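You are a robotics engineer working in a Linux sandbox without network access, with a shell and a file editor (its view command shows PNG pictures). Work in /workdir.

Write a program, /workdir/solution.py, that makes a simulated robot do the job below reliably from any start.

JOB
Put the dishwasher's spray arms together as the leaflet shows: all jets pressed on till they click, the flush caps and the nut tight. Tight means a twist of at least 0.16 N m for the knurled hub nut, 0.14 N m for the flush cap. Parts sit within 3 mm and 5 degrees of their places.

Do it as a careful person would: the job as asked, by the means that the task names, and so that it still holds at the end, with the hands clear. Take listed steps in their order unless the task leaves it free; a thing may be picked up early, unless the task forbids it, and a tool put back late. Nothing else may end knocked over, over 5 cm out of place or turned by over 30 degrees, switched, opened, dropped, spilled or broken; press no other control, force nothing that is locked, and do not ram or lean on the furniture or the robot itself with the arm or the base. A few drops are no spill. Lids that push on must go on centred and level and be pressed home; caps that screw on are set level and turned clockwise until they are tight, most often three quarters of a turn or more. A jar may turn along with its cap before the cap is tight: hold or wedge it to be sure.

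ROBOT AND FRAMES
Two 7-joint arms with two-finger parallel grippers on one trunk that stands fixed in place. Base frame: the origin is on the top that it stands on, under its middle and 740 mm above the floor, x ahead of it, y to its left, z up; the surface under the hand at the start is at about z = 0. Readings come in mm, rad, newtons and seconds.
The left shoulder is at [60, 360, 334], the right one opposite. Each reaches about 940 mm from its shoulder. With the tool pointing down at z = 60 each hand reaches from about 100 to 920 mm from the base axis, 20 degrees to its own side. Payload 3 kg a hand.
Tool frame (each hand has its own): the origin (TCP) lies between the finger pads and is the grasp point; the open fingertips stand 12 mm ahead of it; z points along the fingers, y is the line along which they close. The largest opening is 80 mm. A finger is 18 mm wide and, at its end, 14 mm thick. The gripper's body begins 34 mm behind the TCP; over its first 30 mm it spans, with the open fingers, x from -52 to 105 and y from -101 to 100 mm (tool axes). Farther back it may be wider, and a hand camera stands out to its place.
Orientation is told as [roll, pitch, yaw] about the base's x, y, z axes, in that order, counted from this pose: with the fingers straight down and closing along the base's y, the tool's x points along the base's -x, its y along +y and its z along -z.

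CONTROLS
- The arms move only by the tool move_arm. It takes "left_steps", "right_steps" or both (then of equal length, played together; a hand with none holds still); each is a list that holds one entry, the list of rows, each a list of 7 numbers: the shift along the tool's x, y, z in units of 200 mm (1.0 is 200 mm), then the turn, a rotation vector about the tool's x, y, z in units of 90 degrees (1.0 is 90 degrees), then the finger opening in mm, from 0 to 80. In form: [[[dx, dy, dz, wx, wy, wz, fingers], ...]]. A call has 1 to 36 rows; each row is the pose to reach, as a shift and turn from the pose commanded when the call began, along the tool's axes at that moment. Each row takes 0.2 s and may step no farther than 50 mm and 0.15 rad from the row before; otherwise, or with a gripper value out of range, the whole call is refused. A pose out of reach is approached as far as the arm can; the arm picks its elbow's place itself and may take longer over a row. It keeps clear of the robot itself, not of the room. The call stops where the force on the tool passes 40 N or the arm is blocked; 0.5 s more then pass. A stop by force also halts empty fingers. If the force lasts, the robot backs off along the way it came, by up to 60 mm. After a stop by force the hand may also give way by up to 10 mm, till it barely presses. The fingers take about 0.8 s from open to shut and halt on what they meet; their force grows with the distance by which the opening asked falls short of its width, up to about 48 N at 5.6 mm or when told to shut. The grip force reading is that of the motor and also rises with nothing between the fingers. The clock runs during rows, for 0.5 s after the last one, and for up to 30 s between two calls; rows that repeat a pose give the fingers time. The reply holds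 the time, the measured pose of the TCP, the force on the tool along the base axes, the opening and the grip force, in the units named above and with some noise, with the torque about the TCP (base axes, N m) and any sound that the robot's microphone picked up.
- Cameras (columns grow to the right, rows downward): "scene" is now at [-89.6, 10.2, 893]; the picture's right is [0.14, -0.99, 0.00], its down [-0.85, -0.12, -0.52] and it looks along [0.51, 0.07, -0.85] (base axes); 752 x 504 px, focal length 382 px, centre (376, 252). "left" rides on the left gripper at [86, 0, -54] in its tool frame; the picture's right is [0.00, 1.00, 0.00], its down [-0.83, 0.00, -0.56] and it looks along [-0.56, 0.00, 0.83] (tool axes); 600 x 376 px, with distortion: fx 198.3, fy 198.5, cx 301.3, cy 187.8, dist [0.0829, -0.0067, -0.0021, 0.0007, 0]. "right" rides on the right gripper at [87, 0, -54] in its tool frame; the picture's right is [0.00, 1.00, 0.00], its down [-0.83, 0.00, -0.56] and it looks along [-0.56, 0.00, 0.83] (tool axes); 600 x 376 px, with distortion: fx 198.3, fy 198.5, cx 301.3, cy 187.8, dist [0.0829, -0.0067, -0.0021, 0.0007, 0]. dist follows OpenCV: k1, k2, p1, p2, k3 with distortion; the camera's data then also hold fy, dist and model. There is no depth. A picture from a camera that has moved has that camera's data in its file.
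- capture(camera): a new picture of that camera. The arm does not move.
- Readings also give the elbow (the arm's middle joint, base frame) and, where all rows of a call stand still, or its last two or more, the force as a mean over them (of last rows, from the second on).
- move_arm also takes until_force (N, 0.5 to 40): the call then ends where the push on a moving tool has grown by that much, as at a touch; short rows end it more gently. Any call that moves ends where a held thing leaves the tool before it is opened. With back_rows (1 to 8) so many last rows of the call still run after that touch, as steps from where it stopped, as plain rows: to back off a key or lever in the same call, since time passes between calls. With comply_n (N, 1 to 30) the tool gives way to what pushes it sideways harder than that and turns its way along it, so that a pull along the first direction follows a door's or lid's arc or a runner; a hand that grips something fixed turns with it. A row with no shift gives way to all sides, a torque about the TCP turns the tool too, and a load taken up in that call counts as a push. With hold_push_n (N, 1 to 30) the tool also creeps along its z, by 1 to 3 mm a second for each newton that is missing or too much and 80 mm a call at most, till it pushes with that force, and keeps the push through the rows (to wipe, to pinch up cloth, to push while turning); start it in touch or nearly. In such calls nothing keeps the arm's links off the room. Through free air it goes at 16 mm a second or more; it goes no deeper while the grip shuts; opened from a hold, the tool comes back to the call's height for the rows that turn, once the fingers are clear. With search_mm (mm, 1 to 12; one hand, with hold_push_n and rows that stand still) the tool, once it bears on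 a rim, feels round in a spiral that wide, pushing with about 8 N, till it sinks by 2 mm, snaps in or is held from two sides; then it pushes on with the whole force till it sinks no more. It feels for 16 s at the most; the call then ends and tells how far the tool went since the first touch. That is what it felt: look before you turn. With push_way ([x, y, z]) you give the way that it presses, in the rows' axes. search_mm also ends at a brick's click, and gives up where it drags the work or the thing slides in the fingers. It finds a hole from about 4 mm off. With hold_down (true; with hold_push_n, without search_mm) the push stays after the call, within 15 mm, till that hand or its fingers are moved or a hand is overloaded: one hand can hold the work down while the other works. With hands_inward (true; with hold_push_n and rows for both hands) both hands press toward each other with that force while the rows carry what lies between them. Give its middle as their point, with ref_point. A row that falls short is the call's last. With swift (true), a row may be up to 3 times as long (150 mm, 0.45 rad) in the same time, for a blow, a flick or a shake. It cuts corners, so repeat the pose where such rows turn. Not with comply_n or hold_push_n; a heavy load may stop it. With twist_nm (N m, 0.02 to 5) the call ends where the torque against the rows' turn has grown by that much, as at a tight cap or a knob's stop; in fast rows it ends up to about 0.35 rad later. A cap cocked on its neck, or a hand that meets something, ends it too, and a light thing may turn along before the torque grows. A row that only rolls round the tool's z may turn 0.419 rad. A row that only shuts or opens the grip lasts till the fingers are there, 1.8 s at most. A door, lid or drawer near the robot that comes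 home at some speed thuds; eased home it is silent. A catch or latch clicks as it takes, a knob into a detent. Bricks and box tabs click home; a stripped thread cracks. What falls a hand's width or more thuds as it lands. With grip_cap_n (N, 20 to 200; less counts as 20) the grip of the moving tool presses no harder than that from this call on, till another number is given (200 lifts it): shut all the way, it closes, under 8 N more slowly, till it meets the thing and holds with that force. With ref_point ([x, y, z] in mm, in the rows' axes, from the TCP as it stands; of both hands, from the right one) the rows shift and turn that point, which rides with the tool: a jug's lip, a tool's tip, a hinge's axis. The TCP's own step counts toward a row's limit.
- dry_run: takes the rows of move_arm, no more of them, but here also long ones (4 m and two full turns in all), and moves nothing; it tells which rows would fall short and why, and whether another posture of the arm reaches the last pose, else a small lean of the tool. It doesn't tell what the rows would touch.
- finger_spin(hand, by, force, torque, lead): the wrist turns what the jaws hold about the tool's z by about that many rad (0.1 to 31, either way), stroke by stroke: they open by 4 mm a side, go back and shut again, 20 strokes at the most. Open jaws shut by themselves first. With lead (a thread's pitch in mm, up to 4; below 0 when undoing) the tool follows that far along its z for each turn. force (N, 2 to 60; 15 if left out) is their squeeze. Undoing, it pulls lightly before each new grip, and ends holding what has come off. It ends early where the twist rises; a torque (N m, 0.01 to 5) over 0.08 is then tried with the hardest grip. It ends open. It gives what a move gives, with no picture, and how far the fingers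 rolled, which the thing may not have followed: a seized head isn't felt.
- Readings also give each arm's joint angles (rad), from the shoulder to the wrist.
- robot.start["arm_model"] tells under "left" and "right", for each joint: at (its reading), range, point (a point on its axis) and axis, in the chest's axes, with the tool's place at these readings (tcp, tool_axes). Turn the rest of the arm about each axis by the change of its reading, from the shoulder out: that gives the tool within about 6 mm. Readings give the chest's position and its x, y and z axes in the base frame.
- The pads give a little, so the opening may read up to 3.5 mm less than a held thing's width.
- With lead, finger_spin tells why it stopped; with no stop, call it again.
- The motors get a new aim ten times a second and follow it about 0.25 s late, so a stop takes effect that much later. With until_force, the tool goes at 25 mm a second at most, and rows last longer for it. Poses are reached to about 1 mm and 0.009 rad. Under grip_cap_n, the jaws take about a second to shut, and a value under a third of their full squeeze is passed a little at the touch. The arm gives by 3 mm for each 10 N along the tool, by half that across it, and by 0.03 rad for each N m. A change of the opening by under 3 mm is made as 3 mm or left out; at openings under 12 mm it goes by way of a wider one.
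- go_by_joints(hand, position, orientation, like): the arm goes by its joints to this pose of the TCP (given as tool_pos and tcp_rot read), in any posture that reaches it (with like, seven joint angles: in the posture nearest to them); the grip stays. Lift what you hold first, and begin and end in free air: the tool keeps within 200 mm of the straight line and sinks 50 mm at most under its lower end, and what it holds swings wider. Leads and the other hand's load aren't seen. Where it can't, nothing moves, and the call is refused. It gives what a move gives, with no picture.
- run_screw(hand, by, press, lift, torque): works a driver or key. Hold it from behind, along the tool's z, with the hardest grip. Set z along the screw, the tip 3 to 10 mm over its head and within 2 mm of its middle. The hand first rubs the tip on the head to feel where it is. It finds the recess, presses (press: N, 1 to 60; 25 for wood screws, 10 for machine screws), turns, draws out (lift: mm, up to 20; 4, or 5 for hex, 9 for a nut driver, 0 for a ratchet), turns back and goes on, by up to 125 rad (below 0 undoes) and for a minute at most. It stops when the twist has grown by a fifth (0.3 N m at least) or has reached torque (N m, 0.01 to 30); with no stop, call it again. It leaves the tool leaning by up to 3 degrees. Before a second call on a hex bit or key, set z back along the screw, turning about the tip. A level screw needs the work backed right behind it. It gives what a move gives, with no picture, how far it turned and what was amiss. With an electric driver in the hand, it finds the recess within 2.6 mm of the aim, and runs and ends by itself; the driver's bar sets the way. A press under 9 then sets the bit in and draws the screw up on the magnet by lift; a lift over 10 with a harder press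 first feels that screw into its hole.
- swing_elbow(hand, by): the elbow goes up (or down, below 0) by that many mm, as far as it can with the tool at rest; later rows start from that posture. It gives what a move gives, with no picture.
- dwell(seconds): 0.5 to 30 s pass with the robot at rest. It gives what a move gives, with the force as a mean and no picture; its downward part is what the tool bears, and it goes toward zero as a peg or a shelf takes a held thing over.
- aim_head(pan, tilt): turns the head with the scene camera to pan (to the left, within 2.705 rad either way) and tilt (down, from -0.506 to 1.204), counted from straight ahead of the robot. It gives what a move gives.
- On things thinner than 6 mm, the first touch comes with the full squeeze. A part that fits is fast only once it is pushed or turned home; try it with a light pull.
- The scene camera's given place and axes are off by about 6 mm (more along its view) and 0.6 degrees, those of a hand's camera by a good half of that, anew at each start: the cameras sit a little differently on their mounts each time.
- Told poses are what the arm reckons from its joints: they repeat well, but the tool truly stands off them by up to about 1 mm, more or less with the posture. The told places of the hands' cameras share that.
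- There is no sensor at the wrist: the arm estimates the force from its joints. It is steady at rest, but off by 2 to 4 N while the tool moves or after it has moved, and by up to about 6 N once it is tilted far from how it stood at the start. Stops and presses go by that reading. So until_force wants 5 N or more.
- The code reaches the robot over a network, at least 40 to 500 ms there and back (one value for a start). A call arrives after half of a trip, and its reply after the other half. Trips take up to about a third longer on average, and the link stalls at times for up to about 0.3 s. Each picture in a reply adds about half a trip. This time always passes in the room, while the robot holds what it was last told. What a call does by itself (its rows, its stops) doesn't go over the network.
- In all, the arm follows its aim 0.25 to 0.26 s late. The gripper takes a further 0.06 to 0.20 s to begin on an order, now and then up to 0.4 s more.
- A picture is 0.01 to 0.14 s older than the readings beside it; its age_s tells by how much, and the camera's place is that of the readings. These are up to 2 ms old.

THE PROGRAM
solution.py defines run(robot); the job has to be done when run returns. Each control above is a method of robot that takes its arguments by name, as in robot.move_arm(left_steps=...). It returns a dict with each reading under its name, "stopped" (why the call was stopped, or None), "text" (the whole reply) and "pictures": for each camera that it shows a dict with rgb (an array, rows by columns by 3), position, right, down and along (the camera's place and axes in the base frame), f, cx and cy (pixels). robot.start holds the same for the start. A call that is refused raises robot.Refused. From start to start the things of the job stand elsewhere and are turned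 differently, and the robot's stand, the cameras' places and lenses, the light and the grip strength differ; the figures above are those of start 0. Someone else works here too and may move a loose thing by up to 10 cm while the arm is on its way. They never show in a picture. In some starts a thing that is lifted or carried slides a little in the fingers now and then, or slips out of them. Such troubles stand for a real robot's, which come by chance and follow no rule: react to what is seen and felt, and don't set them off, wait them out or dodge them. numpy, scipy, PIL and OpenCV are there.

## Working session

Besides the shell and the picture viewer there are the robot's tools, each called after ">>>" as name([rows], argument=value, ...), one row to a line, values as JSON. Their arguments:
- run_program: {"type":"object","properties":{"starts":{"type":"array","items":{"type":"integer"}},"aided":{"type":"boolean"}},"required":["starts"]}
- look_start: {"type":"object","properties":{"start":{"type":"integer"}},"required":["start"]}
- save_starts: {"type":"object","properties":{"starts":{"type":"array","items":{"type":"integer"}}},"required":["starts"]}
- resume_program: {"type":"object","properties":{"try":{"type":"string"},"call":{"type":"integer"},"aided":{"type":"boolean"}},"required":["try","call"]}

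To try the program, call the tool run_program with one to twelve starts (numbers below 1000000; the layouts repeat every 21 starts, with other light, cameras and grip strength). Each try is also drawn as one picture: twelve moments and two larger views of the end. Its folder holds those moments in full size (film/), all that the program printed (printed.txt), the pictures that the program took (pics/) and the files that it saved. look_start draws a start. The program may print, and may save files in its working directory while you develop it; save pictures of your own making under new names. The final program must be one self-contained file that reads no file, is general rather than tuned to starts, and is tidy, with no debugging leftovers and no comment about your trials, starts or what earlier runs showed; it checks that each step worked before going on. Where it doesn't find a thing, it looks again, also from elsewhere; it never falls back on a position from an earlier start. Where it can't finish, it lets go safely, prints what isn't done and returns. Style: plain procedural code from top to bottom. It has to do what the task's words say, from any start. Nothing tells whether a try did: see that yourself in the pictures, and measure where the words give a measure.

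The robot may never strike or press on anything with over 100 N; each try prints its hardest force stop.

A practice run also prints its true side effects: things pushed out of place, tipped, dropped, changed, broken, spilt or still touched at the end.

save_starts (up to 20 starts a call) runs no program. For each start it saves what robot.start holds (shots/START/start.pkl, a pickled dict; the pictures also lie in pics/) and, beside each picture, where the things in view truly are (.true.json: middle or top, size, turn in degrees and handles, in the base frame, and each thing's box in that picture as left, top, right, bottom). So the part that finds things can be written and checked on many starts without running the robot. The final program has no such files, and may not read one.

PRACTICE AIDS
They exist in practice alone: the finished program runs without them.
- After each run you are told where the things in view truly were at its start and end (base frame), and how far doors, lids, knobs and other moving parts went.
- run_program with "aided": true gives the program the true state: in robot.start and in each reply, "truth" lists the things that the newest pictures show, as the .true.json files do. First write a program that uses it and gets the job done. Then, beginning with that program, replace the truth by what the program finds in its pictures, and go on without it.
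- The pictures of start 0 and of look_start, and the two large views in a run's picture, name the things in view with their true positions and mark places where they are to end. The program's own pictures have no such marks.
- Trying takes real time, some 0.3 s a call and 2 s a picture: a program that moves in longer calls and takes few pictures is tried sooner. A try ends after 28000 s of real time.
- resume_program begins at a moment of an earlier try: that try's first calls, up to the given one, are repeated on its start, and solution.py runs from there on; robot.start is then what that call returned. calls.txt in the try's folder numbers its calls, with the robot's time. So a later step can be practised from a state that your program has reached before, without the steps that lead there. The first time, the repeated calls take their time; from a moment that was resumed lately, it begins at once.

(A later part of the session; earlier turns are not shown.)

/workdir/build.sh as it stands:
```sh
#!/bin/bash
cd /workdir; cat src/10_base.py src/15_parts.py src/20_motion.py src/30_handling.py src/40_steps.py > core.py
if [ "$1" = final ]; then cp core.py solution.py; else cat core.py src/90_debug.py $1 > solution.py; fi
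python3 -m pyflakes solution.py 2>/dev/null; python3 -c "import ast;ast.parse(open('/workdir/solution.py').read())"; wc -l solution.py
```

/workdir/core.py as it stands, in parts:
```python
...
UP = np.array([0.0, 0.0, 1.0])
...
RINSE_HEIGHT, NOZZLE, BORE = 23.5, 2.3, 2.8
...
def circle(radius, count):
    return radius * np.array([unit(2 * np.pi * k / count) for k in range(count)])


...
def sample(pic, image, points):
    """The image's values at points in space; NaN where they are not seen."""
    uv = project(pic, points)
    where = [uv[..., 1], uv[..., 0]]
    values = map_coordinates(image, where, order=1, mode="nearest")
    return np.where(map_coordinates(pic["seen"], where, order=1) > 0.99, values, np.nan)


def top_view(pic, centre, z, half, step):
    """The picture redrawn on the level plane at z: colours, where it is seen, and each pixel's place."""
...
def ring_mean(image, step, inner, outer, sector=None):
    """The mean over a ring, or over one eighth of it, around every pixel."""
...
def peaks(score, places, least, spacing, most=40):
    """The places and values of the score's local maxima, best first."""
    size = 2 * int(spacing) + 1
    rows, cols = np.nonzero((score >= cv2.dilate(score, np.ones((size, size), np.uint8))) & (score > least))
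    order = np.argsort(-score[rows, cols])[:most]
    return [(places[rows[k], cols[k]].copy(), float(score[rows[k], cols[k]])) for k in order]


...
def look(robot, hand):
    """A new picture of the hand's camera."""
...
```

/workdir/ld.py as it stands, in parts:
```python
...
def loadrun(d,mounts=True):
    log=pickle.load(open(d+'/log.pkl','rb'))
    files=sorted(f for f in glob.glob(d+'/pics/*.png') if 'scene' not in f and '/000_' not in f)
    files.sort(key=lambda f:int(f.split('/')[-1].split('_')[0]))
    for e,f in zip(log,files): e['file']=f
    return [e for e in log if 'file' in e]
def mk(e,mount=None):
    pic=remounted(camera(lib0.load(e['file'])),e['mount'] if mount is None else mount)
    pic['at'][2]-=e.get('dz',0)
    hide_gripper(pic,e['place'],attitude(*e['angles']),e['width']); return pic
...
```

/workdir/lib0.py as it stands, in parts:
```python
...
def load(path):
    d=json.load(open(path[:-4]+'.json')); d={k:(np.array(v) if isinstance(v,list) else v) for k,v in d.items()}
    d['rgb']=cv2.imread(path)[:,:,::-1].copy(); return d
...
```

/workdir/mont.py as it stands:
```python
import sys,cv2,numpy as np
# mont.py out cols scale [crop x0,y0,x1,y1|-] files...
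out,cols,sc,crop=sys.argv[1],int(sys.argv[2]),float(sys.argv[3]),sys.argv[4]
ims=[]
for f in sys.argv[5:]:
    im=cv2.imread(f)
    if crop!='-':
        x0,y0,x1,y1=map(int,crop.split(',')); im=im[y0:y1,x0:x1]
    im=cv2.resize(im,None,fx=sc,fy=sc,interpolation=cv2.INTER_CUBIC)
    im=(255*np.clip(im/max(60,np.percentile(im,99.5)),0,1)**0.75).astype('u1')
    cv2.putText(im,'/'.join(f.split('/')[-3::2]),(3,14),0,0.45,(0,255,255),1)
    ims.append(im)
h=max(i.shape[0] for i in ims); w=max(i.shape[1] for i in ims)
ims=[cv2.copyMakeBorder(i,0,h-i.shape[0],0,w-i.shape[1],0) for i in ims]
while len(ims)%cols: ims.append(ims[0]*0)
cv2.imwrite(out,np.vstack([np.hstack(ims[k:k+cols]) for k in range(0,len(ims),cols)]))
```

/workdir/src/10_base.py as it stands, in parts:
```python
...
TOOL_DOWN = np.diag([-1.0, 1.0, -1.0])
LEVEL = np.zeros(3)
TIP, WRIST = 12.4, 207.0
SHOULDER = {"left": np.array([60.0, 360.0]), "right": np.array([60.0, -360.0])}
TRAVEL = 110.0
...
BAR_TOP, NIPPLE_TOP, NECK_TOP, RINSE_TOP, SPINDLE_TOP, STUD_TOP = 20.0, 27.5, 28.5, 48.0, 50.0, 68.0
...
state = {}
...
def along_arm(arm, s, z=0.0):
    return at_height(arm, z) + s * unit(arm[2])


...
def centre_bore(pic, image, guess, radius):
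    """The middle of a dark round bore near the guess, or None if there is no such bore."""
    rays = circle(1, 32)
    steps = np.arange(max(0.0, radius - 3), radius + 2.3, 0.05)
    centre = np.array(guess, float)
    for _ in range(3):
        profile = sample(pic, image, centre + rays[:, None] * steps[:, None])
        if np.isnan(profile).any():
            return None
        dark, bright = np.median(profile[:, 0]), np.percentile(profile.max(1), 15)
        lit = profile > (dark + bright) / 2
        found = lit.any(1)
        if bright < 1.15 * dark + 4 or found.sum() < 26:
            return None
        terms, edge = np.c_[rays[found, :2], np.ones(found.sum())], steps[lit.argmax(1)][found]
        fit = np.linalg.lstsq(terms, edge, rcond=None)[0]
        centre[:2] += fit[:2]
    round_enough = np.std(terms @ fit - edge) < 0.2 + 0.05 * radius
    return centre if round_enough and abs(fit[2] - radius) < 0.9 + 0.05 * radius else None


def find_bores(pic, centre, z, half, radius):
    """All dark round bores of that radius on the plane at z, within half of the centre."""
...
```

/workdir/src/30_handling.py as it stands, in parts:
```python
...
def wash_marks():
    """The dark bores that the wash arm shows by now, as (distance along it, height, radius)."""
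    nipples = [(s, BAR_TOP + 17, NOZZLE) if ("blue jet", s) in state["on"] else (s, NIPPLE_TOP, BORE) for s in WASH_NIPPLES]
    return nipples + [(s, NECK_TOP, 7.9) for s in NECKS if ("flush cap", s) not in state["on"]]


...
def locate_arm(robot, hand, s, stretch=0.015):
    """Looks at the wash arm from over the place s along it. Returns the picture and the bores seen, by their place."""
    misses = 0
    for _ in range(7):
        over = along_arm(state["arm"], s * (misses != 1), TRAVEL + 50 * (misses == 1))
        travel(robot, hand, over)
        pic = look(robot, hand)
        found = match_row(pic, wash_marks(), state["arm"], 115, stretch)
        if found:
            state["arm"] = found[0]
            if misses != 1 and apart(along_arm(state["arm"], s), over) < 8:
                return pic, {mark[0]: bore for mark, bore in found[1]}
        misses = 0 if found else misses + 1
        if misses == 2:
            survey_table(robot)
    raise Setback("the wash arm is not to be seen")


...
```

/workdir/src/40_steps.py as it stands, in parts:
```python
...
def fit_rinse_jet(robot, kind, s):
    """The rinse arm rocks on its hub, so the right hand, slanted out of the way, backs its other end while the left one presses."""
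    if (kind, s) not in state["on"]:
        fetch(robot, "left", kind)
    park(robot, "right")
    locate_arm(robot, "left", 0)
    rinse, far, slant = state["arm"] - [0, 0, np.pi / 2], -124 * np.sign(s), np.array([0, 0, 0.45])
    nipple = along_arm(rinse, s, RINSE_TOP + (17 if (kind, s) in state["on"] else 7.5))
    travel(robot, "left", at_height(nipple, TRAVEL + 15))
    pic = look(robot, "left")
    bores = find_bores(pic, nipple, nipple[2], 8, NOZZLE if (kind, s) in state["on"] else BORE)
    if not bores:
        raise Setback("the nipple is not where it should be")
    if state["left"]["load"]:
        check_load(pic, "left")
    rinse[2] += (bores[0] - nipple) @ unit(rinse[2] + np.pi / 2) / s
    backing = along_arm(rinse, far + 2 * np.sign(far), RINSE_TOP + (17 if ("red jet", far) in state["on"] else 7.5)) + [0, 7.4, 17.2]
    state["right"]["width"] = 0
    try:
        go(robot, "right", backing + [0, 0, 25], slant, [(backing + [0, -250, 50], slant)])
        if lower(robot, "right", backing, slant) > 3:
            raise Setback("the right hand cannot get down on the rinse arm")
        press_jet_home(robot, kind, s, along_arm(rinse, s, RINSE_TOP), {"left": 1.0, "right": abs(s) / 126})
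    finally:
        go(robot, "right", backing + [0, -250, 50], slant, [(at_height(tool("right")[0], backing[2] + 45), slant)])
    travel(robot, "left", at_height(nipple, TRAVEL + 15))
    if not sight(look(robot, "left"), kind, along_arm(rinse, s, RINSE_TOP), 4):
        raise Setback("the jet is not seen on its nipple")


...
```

View /workdir/runs/017_start1/film.png

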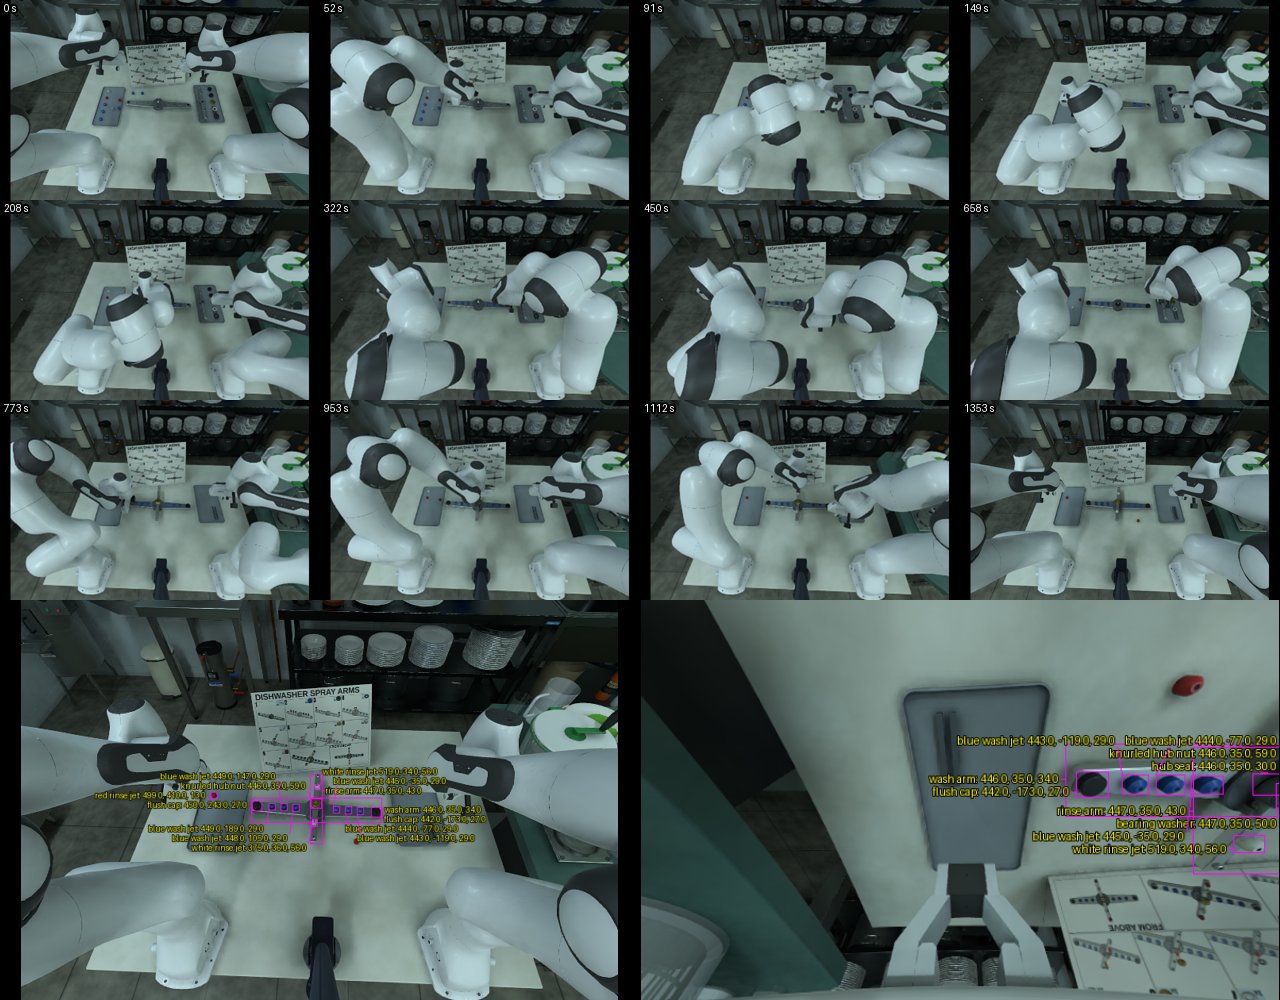

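```bash
cd /workdir && cat ld.py; ls runs/017_start1/pics | grep -v json | sed -n '1,400p' | tr '\n' ' ' | cut -c1-2500; cat > /tmp/a.py <<'E'
import pickle
L=pickle.load(open('runs/017_start1/log.pkl','rb'))
for i,l in enumerate(L): print(i,l['call'],l['hand'],l['place'].round(0),l['load'] and l['load']['kind'])
E
python3 /tmp/a.py | head -40
```

```text
import pickle,glob,lib0,time,sys,json
def loadrun(d,mounts=True):
    log=pickle.load(open(d+'/log.pkl','rb'))
    files=sorted(f for f in glob.glob(d+'/pics/*.png') if 'scene' not in f and '/000_' not in f)
    files.sort(key=lambda f:int(f.split('/')[-1].split('_')[0]))
    for e,f in zip(log,files): e['file']=f
    return [e for e in log if 'file' in e]
def mk(e,mount=None):
    pic=remounted(camera(lib0.load(e['file'])),e['mount'] if mount is None else mount)
    pic['at'][2]-=e.get('dz',0)
    hide_gripper(pic,e['place'],attitude(*e['angles']),e['width']); return pic
np.set_printoptions(suppress=True,precision=2,linewidth=200)
565_left.png 573_right.png 676_left.png 678_left.png 680_left.png 682_left.png 688_left.png 691_left.png 699_left.png 712_left.png 716_left.png 718_left.png 720_left.png 722_left.png 724_left.png 731_left.png 736_left.png 738_left.png 743_left.png 753_left.png 756_left.png 758_left.png 760_left.png 767_left.png 774_left.png 776_left.png 783_left.png 786_left.png 788_left.png 790_left.png 795_left.png 797_left.png 801_left.png 812_left.png 814_left.png 816_left.png 822_left.png 827_left.png 829_left.png 835_left.png 846_left.png 848_left.png 850_left.png 852_left.png 857_left.png 859_left.png 866_left.png 868_left.png 870_left.png 872_left.png 877_left.png 879_left.png 887_left.png 889_left.png 891_left.png 893_left.png 896_left.png 898_left.png 900_left.png 906_left.png 911_left.png 913_left.png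 918_left.png 928_left.png 930_left.png 933_left.png 936_left.png 941_left.png 943_left.png 951_left.png 
0 513 left [450. 242. 110.] None
1 520 right [447.  35. 110.] None
2 620 left [399. 364. 131.] None
3 622 left [401. 304. 130.] None
4 624 left [412. 347.  94.] None
5 626 left [412. 347.  42.] None
6 631 left [448.  35. 109.] white jet
7 634 left [374.  35. 125.] white jet
8 642 left [375.  37.  75.] white jet
9 655 left [374.  37. 125.] None
10 659 left [413. 348. 129.] None
11 661 left [400. 375. 130.] None
12 663 left [530. 376. 130.] None
13 665 left [530. 316. 131.] None
14 667 left [556. 410.  94.] None
15 673 left [556. 409.  41.] None
16 678 left [446.  36. 109.] white jet
17 680 left [518.  35. 126.] white jet
18 685 left [518.  34.  75.] white jet
19 695 left [518.  34. 125.] None
20 698 left [399. 364. 130.] None
21 700 left [401. 304. 130.] None
22 702 left [484. 314.  95.] None
23 708 left [484. 312.  42.] None
24 715 left [445.  36. 110.] red jet
25 717 left [571.  34. 125.] red jet
26 724 left [ 334. -106.  130.] None
27 727 left [ 334. -164.  130.] None
28 729 left [ 335. -105.   95.] None
29 731 left [ 336. -105.   37.] None
30 736 left [447.  35. 110.] red jet
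31 738 left [570.  33. 126.] red jet
32 742 left [570.  33.  76.] red jet
33 752 left [ 335. -104.  130.] None
34 754 left [ 334. -165.  130.] None
35 756 left [ 335. -105.   94.] None
36 762 left [ 334. -104.   38.] None
37 767 left [446.  35. 109.] red jet
38 769 left [570.  33. 126.] red jet
39 775 left [570.  33.  73.] red jet
```

```bash
cd /workdir && cat > /tmp/a.py <<'E'
import sys; sys.path.insert(0,'/workdir')
exec(open('/workdir/core.py').read()); exec(open('/workdir/ld.py').read())
L=loadrun('runs/017_start1')
for e in L:
    if e['load'] and e['call'] in (634,680,715,717,738,742,798,818): print(e['call'],e['file'])
E
python3 /tmp/a.py | tee /tmp/f.txt; python3 mont.py v/a.png 4 4 260,130,340,210 $(cut -d' ' -f2 /tmp/f.txt); python3 mont.py v/b.png 2 1 - $(cut -d' ' -f2 /tmp/f.txt | sed -n '3,6p')
```

```text
634 runs/017_start1/pics/691_left.png
680 runs/017_start1/pics/738_left.png
715 runs/017_start1/pics/774_left.png
717 runs/017_start1/pics/776_left.png
738 runs/017_start1/pics/797_left.png
742 runs/017_start1/pics/801_left.png
798 runs/017_start1/pics/859_left.png
818 runs/017_start1/pics/879_left.png
```

View /workdir/v/a.png

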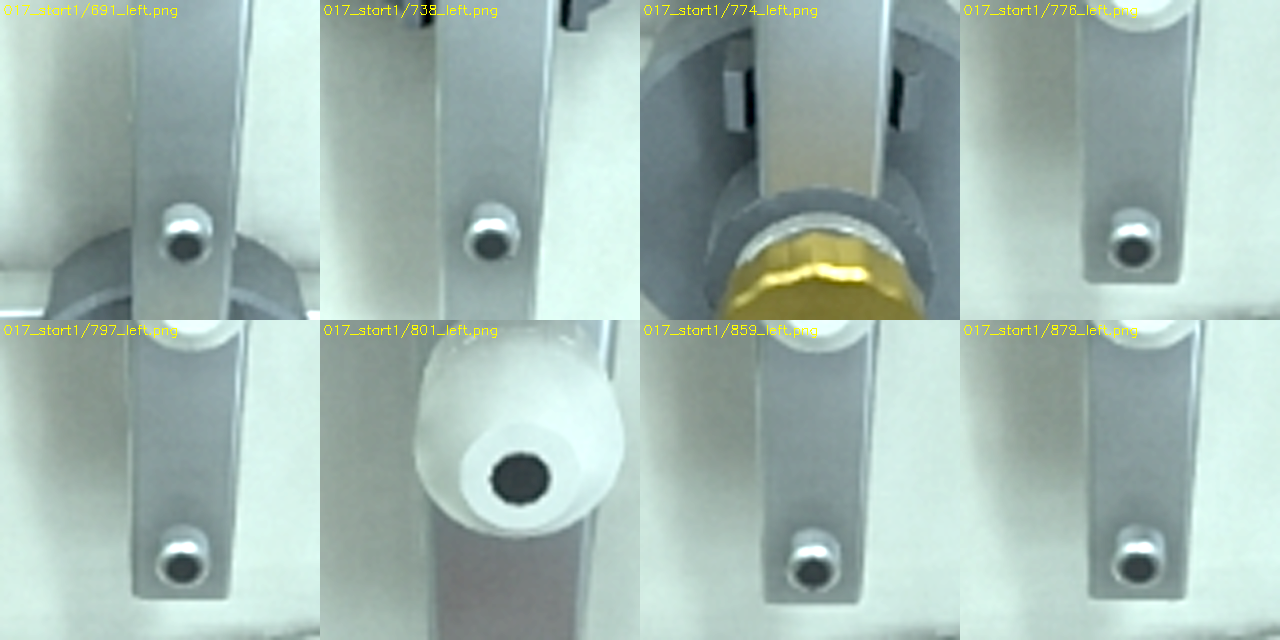

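View /workdir/v/b.png

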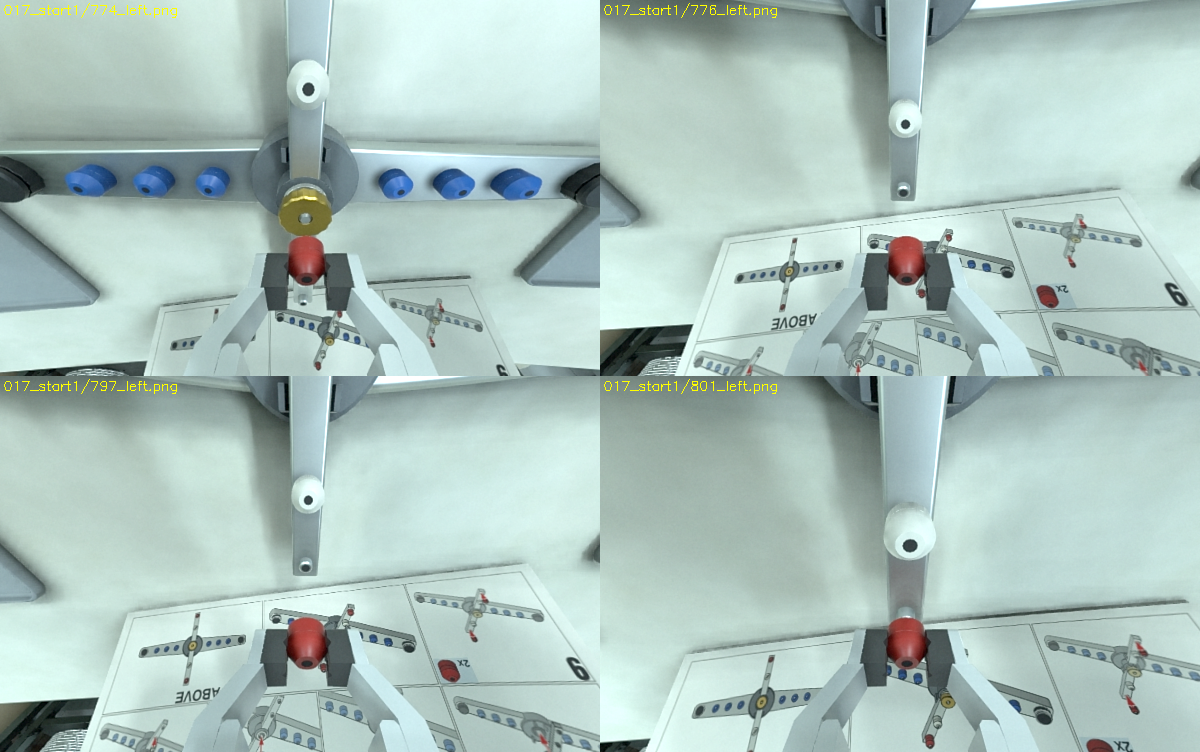

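```bash
cd /workdir && python3 mont.py v/a.png 4 4 266,220,346,300 $(cut -d' ' -f2 /tmp/f.txt); ls runs; du -sh runs
```

```text
002_start0
003_start0
004_start0
005_start0
006_start0
007_start0
008_start0
009_start0
010_start0
011_start0
012_start12
012_start15
012_start16
012_start19
012_start3
012_start8
013_start0
014_start0
014_start1
014_start15
014_start2
014_start3
014_start8
015_start8
016_start8
017_start1
474M	runs
```

View /workdir/v/a.png

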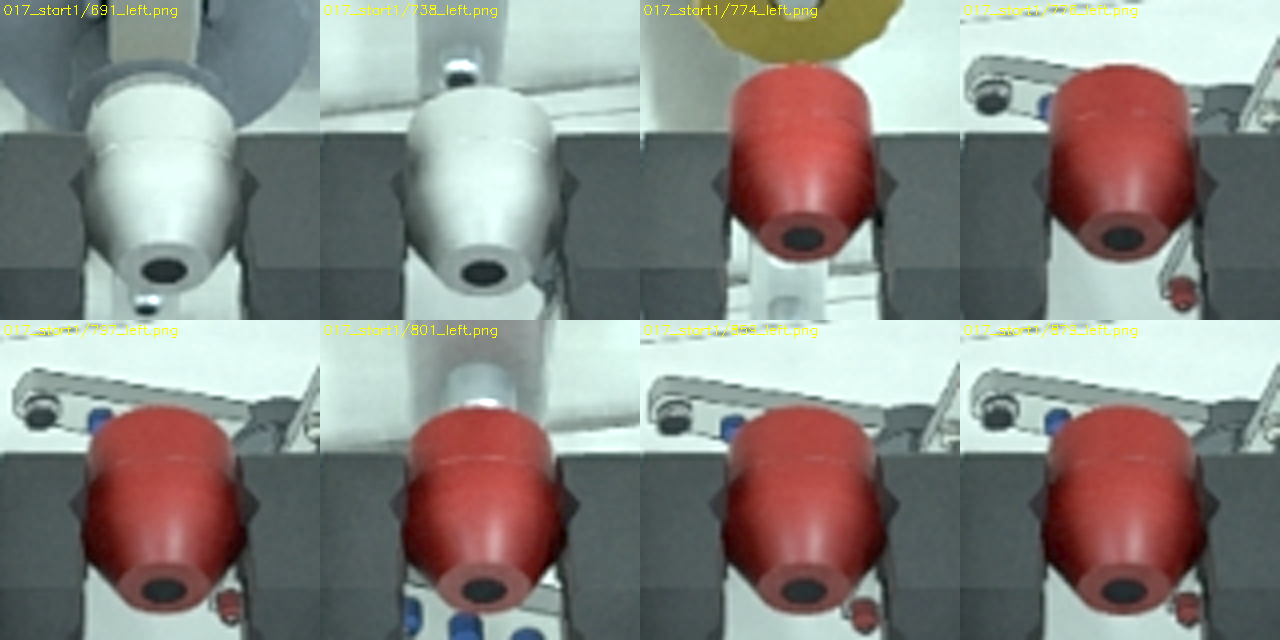

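```bash
cd /workdir && cat > /tmp/a.py <<'E'
import sys; sys.path.insert(0,'/workdir')
exec(open('/workdir/core.py').read()); exec(open('/workdir/ld.py').read())
L=loadrun('runs/017_start1')
for e in L:
    if e['load'] and e['call'] in (717,738,798,818):
        pic=mk(e); load=e['load']; mark=e['place']+load['offset']+17*UP
        step=0.6; radius=NOZZLE
        rgb, seen, places = top_view(pic, mark, mark[2], 8+radius+3, step)
        light = np.log(rgb.max(2) + 8)
        rim = np.min([ring_mean(light, step, radius + 0.3, radius + 2.2, k) for k in range(8)], axis=0)
        score = (rim - ring_mean(light, step, 0, 0.65 * radius)) * seen
        pk=peaks(score, places, 0.1, 2 * radius / step)
        print(e['call'],mark,[(p-mark,s) for p,s in pk])
        c=pk[0][0].copy(); rays=circle(1,32); steps=np.arange(0,4.6,0.05)
        for _ in range(3):
            profile=sample(pic,pic['rgb'].max(2),c+rays[:,None]*steps[:,None])
            dark, bright = np.median(profile[:, 0]), np.percentile(profile.max(1), 15)
            lit = profile > (dark + bright) / 2; found=lit.any(1)
            terms, edge = np.c_[rays[found, :2], np.ones(found.sum())], steps[lit.argmax(1)][found]
            fit = np.linalg.lstsq(terms, edge, rcond=None)[0]; c[:2]+=fit[:2]
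            print('  ',dark,bright,found.sum(),fit,np.std(terms@fit-edge)); 
        print(edge, profile[:,65].round())
E
python3 /tmp/a.py
```

```text
717 [570.36  33.8  121.1 ] [(array([0.5, 0.5, 0. ]), 0.8314638137817383)]
   15.977594 nan 0 [0. 0. 0.] nan
   15.977594 nan 0 [0. 0. 0.] nan
   15.977594 nan 0 [0. 0. 0.] nan
[] [39. 41. 42. 42. 45. 49. 49. 49. 49. 50. 51. 50. 47. 47. 47. 48. 47. 46. 45. 46. 45. 44. 44. 44. 44. 43. 43. 43. 41. 39. 40. 40.]
738 [570.22  32.89 125.7 ] [(array([ 0.5, -0.1,  0. ]), 0.9062361717224121)]
   16.665152 56.10036 32 [-0.13  0.1   2.55] 0.05872451608457382
   16.684711 55.97061 32 [-0.01 -0.01  2.56] 0.05405219404769991
   16.670547 55.98451 32 [0.   0.   2.55] 0.055117204277674296
[2.5  2.5  2.6  2.55 2.5  2.55 2.5  2.5  2.5  2.55 2.55 2.55 2.6  2.6  2.6  2.6  2.55 2.55 2.55 2.6  2.5  2.5  2.5  2.5  2.5  2.55 2.5  2.6  2.55 2.55 2.75 2.65] [47. 46. 47. 46. 48. 51. 54. 54. 55. 55. 56. 56. 53. 52. 51. 52. 53. 52. 50. 52. 53. 54. 53. 51. 51. 51. 51. 51. 49. 47. 45. 43.]
798 [570.28  33.9  124.5 ] [(array([0.5, 0.5, 0. ]), 0.8572916984558105)]
   19.0 60.00772 32 [-0.12  0.24  2.54] 0.0500025589296433
   19.0 nan 0 [0. 0. 0.] nan
   19.0 nan 0 [0. 0. 0.] nan
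[] [48. 47. 50. 51. 53. 58. 58. 59. 60. 60. 61. 61. 57. 56. 56. 55. 58. 56. 55. 56. 59. 61. 59. 58. 57. 57. 56. 55. 52. 51. 50. 49.]
818 [570.44  33.2  125.4 ] [(array([0.5, 0.5, 0. ]), 0.8903002738952637)]
   16.123354 53.986465 32 [-0.23  0.13  2.56] 0.05787627885782113
   16.418808 nan 0 [0. 0. 0.] nan
   16.418808 nan 0 [0. 0. 0.] nan
[] [40. 42. 45. 46. 47. 53. 54. 55. 55. 56. 55. 54. 51. 50. 48. 50. 50. 51. 50. 51. 52. 53. 52. 52. 51. 51. 51. 50. 48. 47. 44. 41.]
numpy/_core/_methods.py:222: RuntimeWarning: Degrees of freedom <= 0 for slice
  ret = _var(a, axis=axis, dtype=dtype, out=out, ddof=ddof,
numpy/_core/_methods.py:180: RuntimeWarning: invalid value encountered in divide
  arrmean = um.true_divide(arrmean, div, out=arrmean,
numpy/_core/_methods.py:214: RuntimeWarning: invalid value encountered in scalar divide
  ret = ret.dtype.type(ret / rcount)
```

```bash
cd /workdir && python3 - <<'E'
import re
p='src/10_base.py'; s=open(p).read()
s=s.replace("""        if np.isnan(profile).any():
            return None
        dark, bright""","""        if np.isnan(profile[:, steps < radius + 1]).any():
            return None
        profile = np.nan_to_num(profile)
        dark, bright""")
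open(p,'w').write(s)
p='src/30_handling.py'; s=open(p).read()
s=s.replace("""    pic = look(robot, hand)
    if not any(find_bores(pic, along_arm(state["arm"], s), z, 3, radius) for s, z, radius in wash_marks()):
""","""    pic = look(robot, hand)
    marks = [(along_arm(state["arm"], s), z, radius) for s, z, radius in wash_marks()]
    marks += [(along_arm(state["arm"] - CROSSWISE, s), RINSE_TOP + 17, NOZZLE) for kind, s in state["on"] if kind == "white jet"]
    if not any(find_bores(pic, place, z, 3, radius) for place, z, radius in marks):
""")
open(p,'w').write(s)
p='src/10_base.py'; s=open(p).read()
s=s.replace("LEVEL = np.zeros(3)\n","LEVEL = np.zeros(3)\nCROSSWISE = np.array([0.0, 0.0, np.pi / 2])\n")
open(p,'w').write(s)
p='src/40_steps.py'; s=open(p).read()
s=s.replace('state["arm"] - [0, 0, np.pi / 2]','state["arm"] - CROSSWISE')
open(p,'w').write(s)
E
python3 mkres.py 017_start1 "red jet at 124"; grep -n "^695\|^ *695" runs/017_start1/calls.txt; head -3 runs/017_start1/calls.txt; wc -l runs/017_start1/calls.txt
```

```text
1037 solution.py
017_start1 press on the red jet at 124 mm call 695
695:695 1040.7 s capture
1 2.7 s move_arm
2 4.6 s move_arm
3 4.8 s capture
897 runs/017_start1/calls.txt
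```

>>> resume_program(try="017_start1", call=695, aided=true)

```text
start 1: the program ran to its end; ended at 1154 s after 78 calls; force stops 0; side effects: none; picture: runs/018_start1/film.png
truly, at the start (base frame, mm): wash arm middle [452.0, 33.0, 34.0], turned 89.0 degrees; hub seal middle [376.0, -363.0, 14.0], turned -88.0 degrees; rinse arm middle [485.0, -282.0, 15.0], turned -88.0 degrees; bearing washer middle [430.0, -361.0, 14.0], turned -88.0 degrees; knurled hub nut middle [488.0, -358.0, 11.0], turned -88.0 degrees; blue wash jet middle [325.0, 410.0, 13.0], turned -90.0 degrees; blue wash jet middle [551.0, 155.0, 9.0], turned -118.0 degrees; blue wash jet middle [383.0, 410.0, 13.0], turned -90.0 degrees; blue wash jet middle [549.0, 225.0, 9.0], turned 117.0 degrees; blue wash jet middle [440.0, 410.0, 13.0], turned -90.0 degrees; blue wash jet middle [414.0, 303.0, 13.0], turned 108.0 degrees; flush cap middle [548.0, -356.0, 11.0], turned -88.0 degrees; flush cap middle [606.0, -354.0, 11.0], turned -88.0 degrees; red rinse jet middle [498.0, 410.0, 13.0], turned -90.0 degrees; white rinse jet middle [411.0, 349.0, 13.0], turned -4.0 degrees; white rinse jet middle [555.0, 410.0, 13.0], turned -90.0 degrees
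truly, at the end (base frame, mm): wash arm middle [446.0, 35.0, 34.0], turned 89.0 degrees; hub seal middle [447.0, 35.0, 30.0], turned -87.0 degrees; rinse arm middle [446.0, 35.0, 43.0], turned -91.0 degrees; bearing washer middle [446.0, 35.0, 50.0], turned -88.0 degrees; knurled hub nut middle [446.0, 35.0, 59.0], turned -86.0 degrees; blue wash jet middle [444.0, -77.0, 29.0], turned -90.0 degrees; blue wash jet middle [450.0, 189.0, 29.0], turned -118.0 degrees; blue wash jet middle [443.0, -119.0, 29.0], turned -90.0 degrees; blue wash jet middle [449.0, 147.0, 29.0], turned 117.0 degrees; blue wash jet middle [448.0, 105.0, 29.0], turned -90.0 degrees; blue wash jet middle [445.0, -35.0, 29.0], turned 113.0 degrees; flush cap middle [442.0, -173.0, 27.0], turned -88.0 degrees; flush cap middle [451.0, 243.0, 27.0], turned -87.0 degrees; red rinse jet middle [322.0, 37.0, 56.0], turned -89.0 degrees; white rinse jet middle [374.0, 36.0, 56.0], turned -3.0 degrees; white rinse jet middle [518.0, 34.0, 56.0], turned -89.0 degrees
, 1.3] Tz=-0.27 w=16.7 gf=44.9
[ 1088.3 #729] EVENT {'heard': 'snap'} [570.3, 31.3, 68.1] [-10.4, 3.2, 21.8] 16.9
[ 1089.3 #730] press  left {'left': '1.00', 'right': '0.98'} -> True p=[570.3  33.6  68.9] F=[-0.9, -0.2, -0.3] Tz=-0.03 w=16.7 gf=45.0
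[ 1090.4 #731] fingers  left 24.70 -> None p=[570.3  33.3  69.7] F=[-0.4, -0.5, -0.3] Tz=0.1 w=24.9 gf=0.2
[ 1095.0 #735] ===== press on the red jet at -124 mm (cpu 1)
[ 1106.0 #742] closer red jet [499.55 408.19   4.  ] tri [498.86 408.15   4.54] 0.37
[ 1110.3 #743] lower  left [499.55 408.19  41.4 ] [0. 0. 0.] -> 0.20 p=[499.9 409.9  41.6] F=[-0.2, -1.3, 1.5] Tz=0.05 w=24.9 gf=0.1
[ 1114.0 #748] closer red jet [499.55 408.19   4.  ] tri [498.84 408.17   4.79] 0.45
[ 1116.6 #749] lower  left [499.55 408.19  20.9 ] [0. 0. 0.] -> 0.50 p=[500.1 408.5  21.4] F=[-1.3, 0.9, 0.4] Tz=0.1 w=24.9 gf=0.1
[ 1117.9 #750] fingers  left 0 -> None p=[500.  408.6  21.5] F=[-1.3, 0.9, 0.5] Tz=0.1 w=17.3 gf=44.5
[ 1117.9 #750] grasp  left red jet [499.55 408.19   4.  ] [499.55 408.19  20.9 ] [0. 0. 0.] -> True 
[ 1122.4 #753] HELD red rinse jet true-assumed [ 0.2  0.1 -0.1] tilt 0
[ 1122.4 #753] locate_arm  left 0 -> ({..},{..}) arm=[446.2  35.7] 89.2
[ 1124.5 #755] HELD red rinse jet true-assumed [ 0.8 -0.3  0.4] tilt 0
[ 1124.5 #755] check_load {..} left -> [1.47 0.7 ] 
[ 1131.5 #757] lower  right [572.22  41.66  82.2 ] [0.   0.   0.45] -> -0.30 p=[571.2  42.7  81.9] F=[1.1, -0.7, -2.9] Tz=0.06 w=0.0 gf=34.7
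[ 1134.6 #758] lower  left [322.68  36.37  75.5 ] [0. 0. 0.] -> -0.40 p=[322.5  36.4  75.1] F=[-0.8, 0.8, 1.6] Tz=-0.05 w=17.3 gf=44.6
[ 1134.6 #759] HELD red rinse jet true-assumed [-0.1 -1.1  0.4] tilt 0
[ 1136.8 #760] lower  left [322.68  36.37  66.5 ] [0. 0. 0.] -> 0.60 p=[323.   36.8  67.1] F=[1.0, 1.0, 2.1] Tz=-0.01 w=17.3 gf=45.3
[ 1139.6 #763] EVENT {'heard': 'snap'} [323.5, 35.8, 64.7] [0.4, 1.7, 14.9] 17.3
[ 1140.5 #764] press  left {'left': '1.00', 'right': '0.98'} -> True p=[322.3  36.7  66.3] F=[-0.1, 0.1, -1.9] Tz=-0.06 w=17.3 gf=44.7
[ 1141.7 #765] fingers  left 25.30 -> None p=[323.5  37.   66.5] F=[-0.4, 0.7, -0.4] Tz=-0.15 w=25.3 gf=0.1
[ 1146.3 #768] SWING left [0.04, 0.122, 0.805, 2.67, -0.225, 0.396, 1.044] -> [0.04, 0.122, 0.805, 2.67, -0.225, 0.396, 1.044] [322.6, 36.6, 110.5]
[ 1147.2 #770] ===== clear the hands (cpu 2)
[ 1148.7 #771] SWING left [0.016, 0.052, 0.855, 2.681, -0.091, 0.428, 0.956] -> [0.016, 0.052, 0.853, 2.679, -0.094, 0.429, 0.958] [321.8, 37.5, 124.4]
The spray arms are assembled.
```

View /workdir/runs/018_start1/film.png

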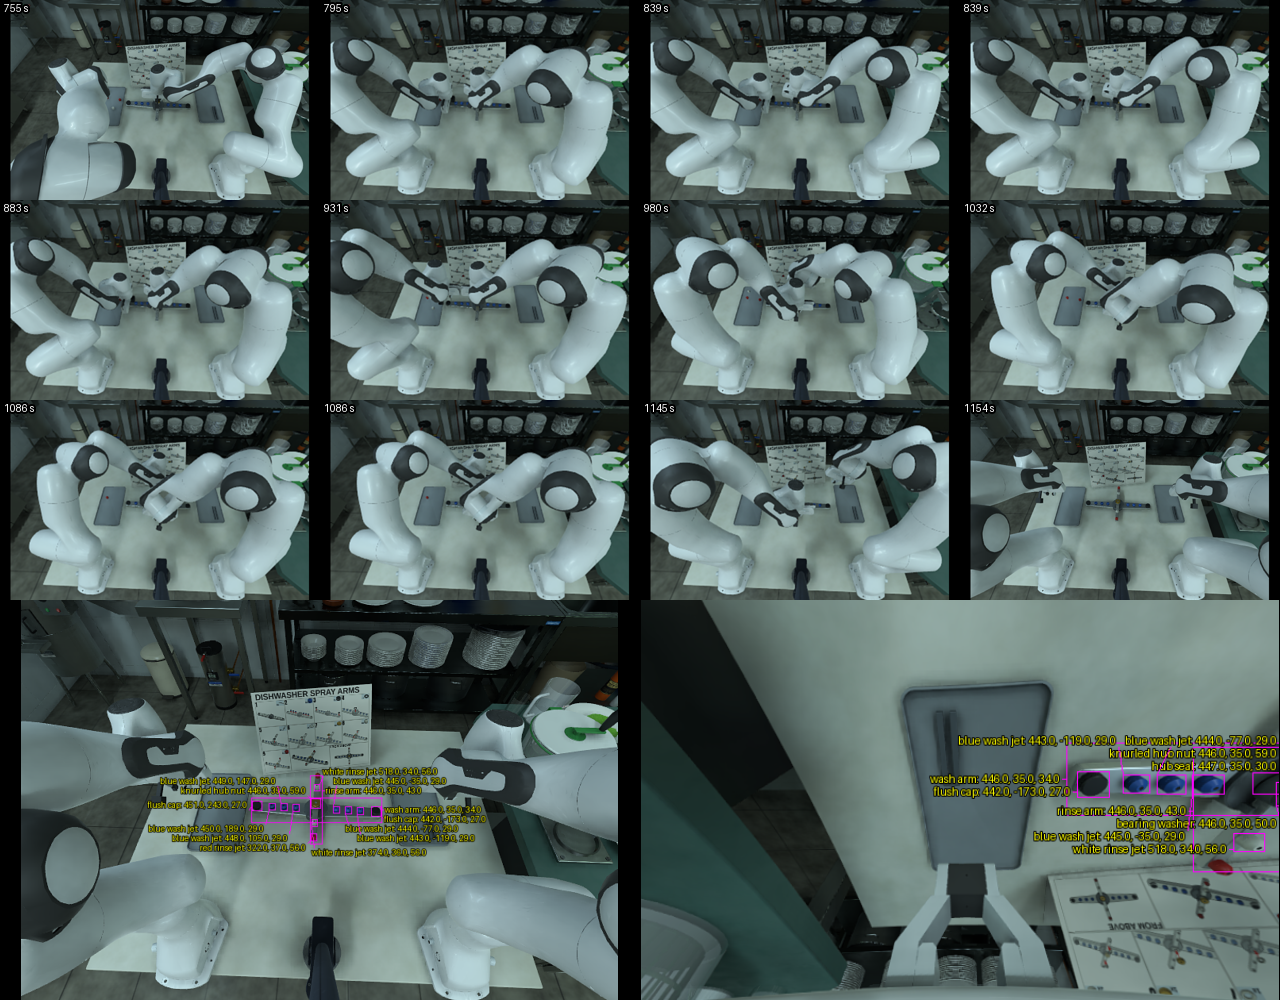

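```bash
cd /workdir && ./build.sh
```

```text
1027 solution.py
```

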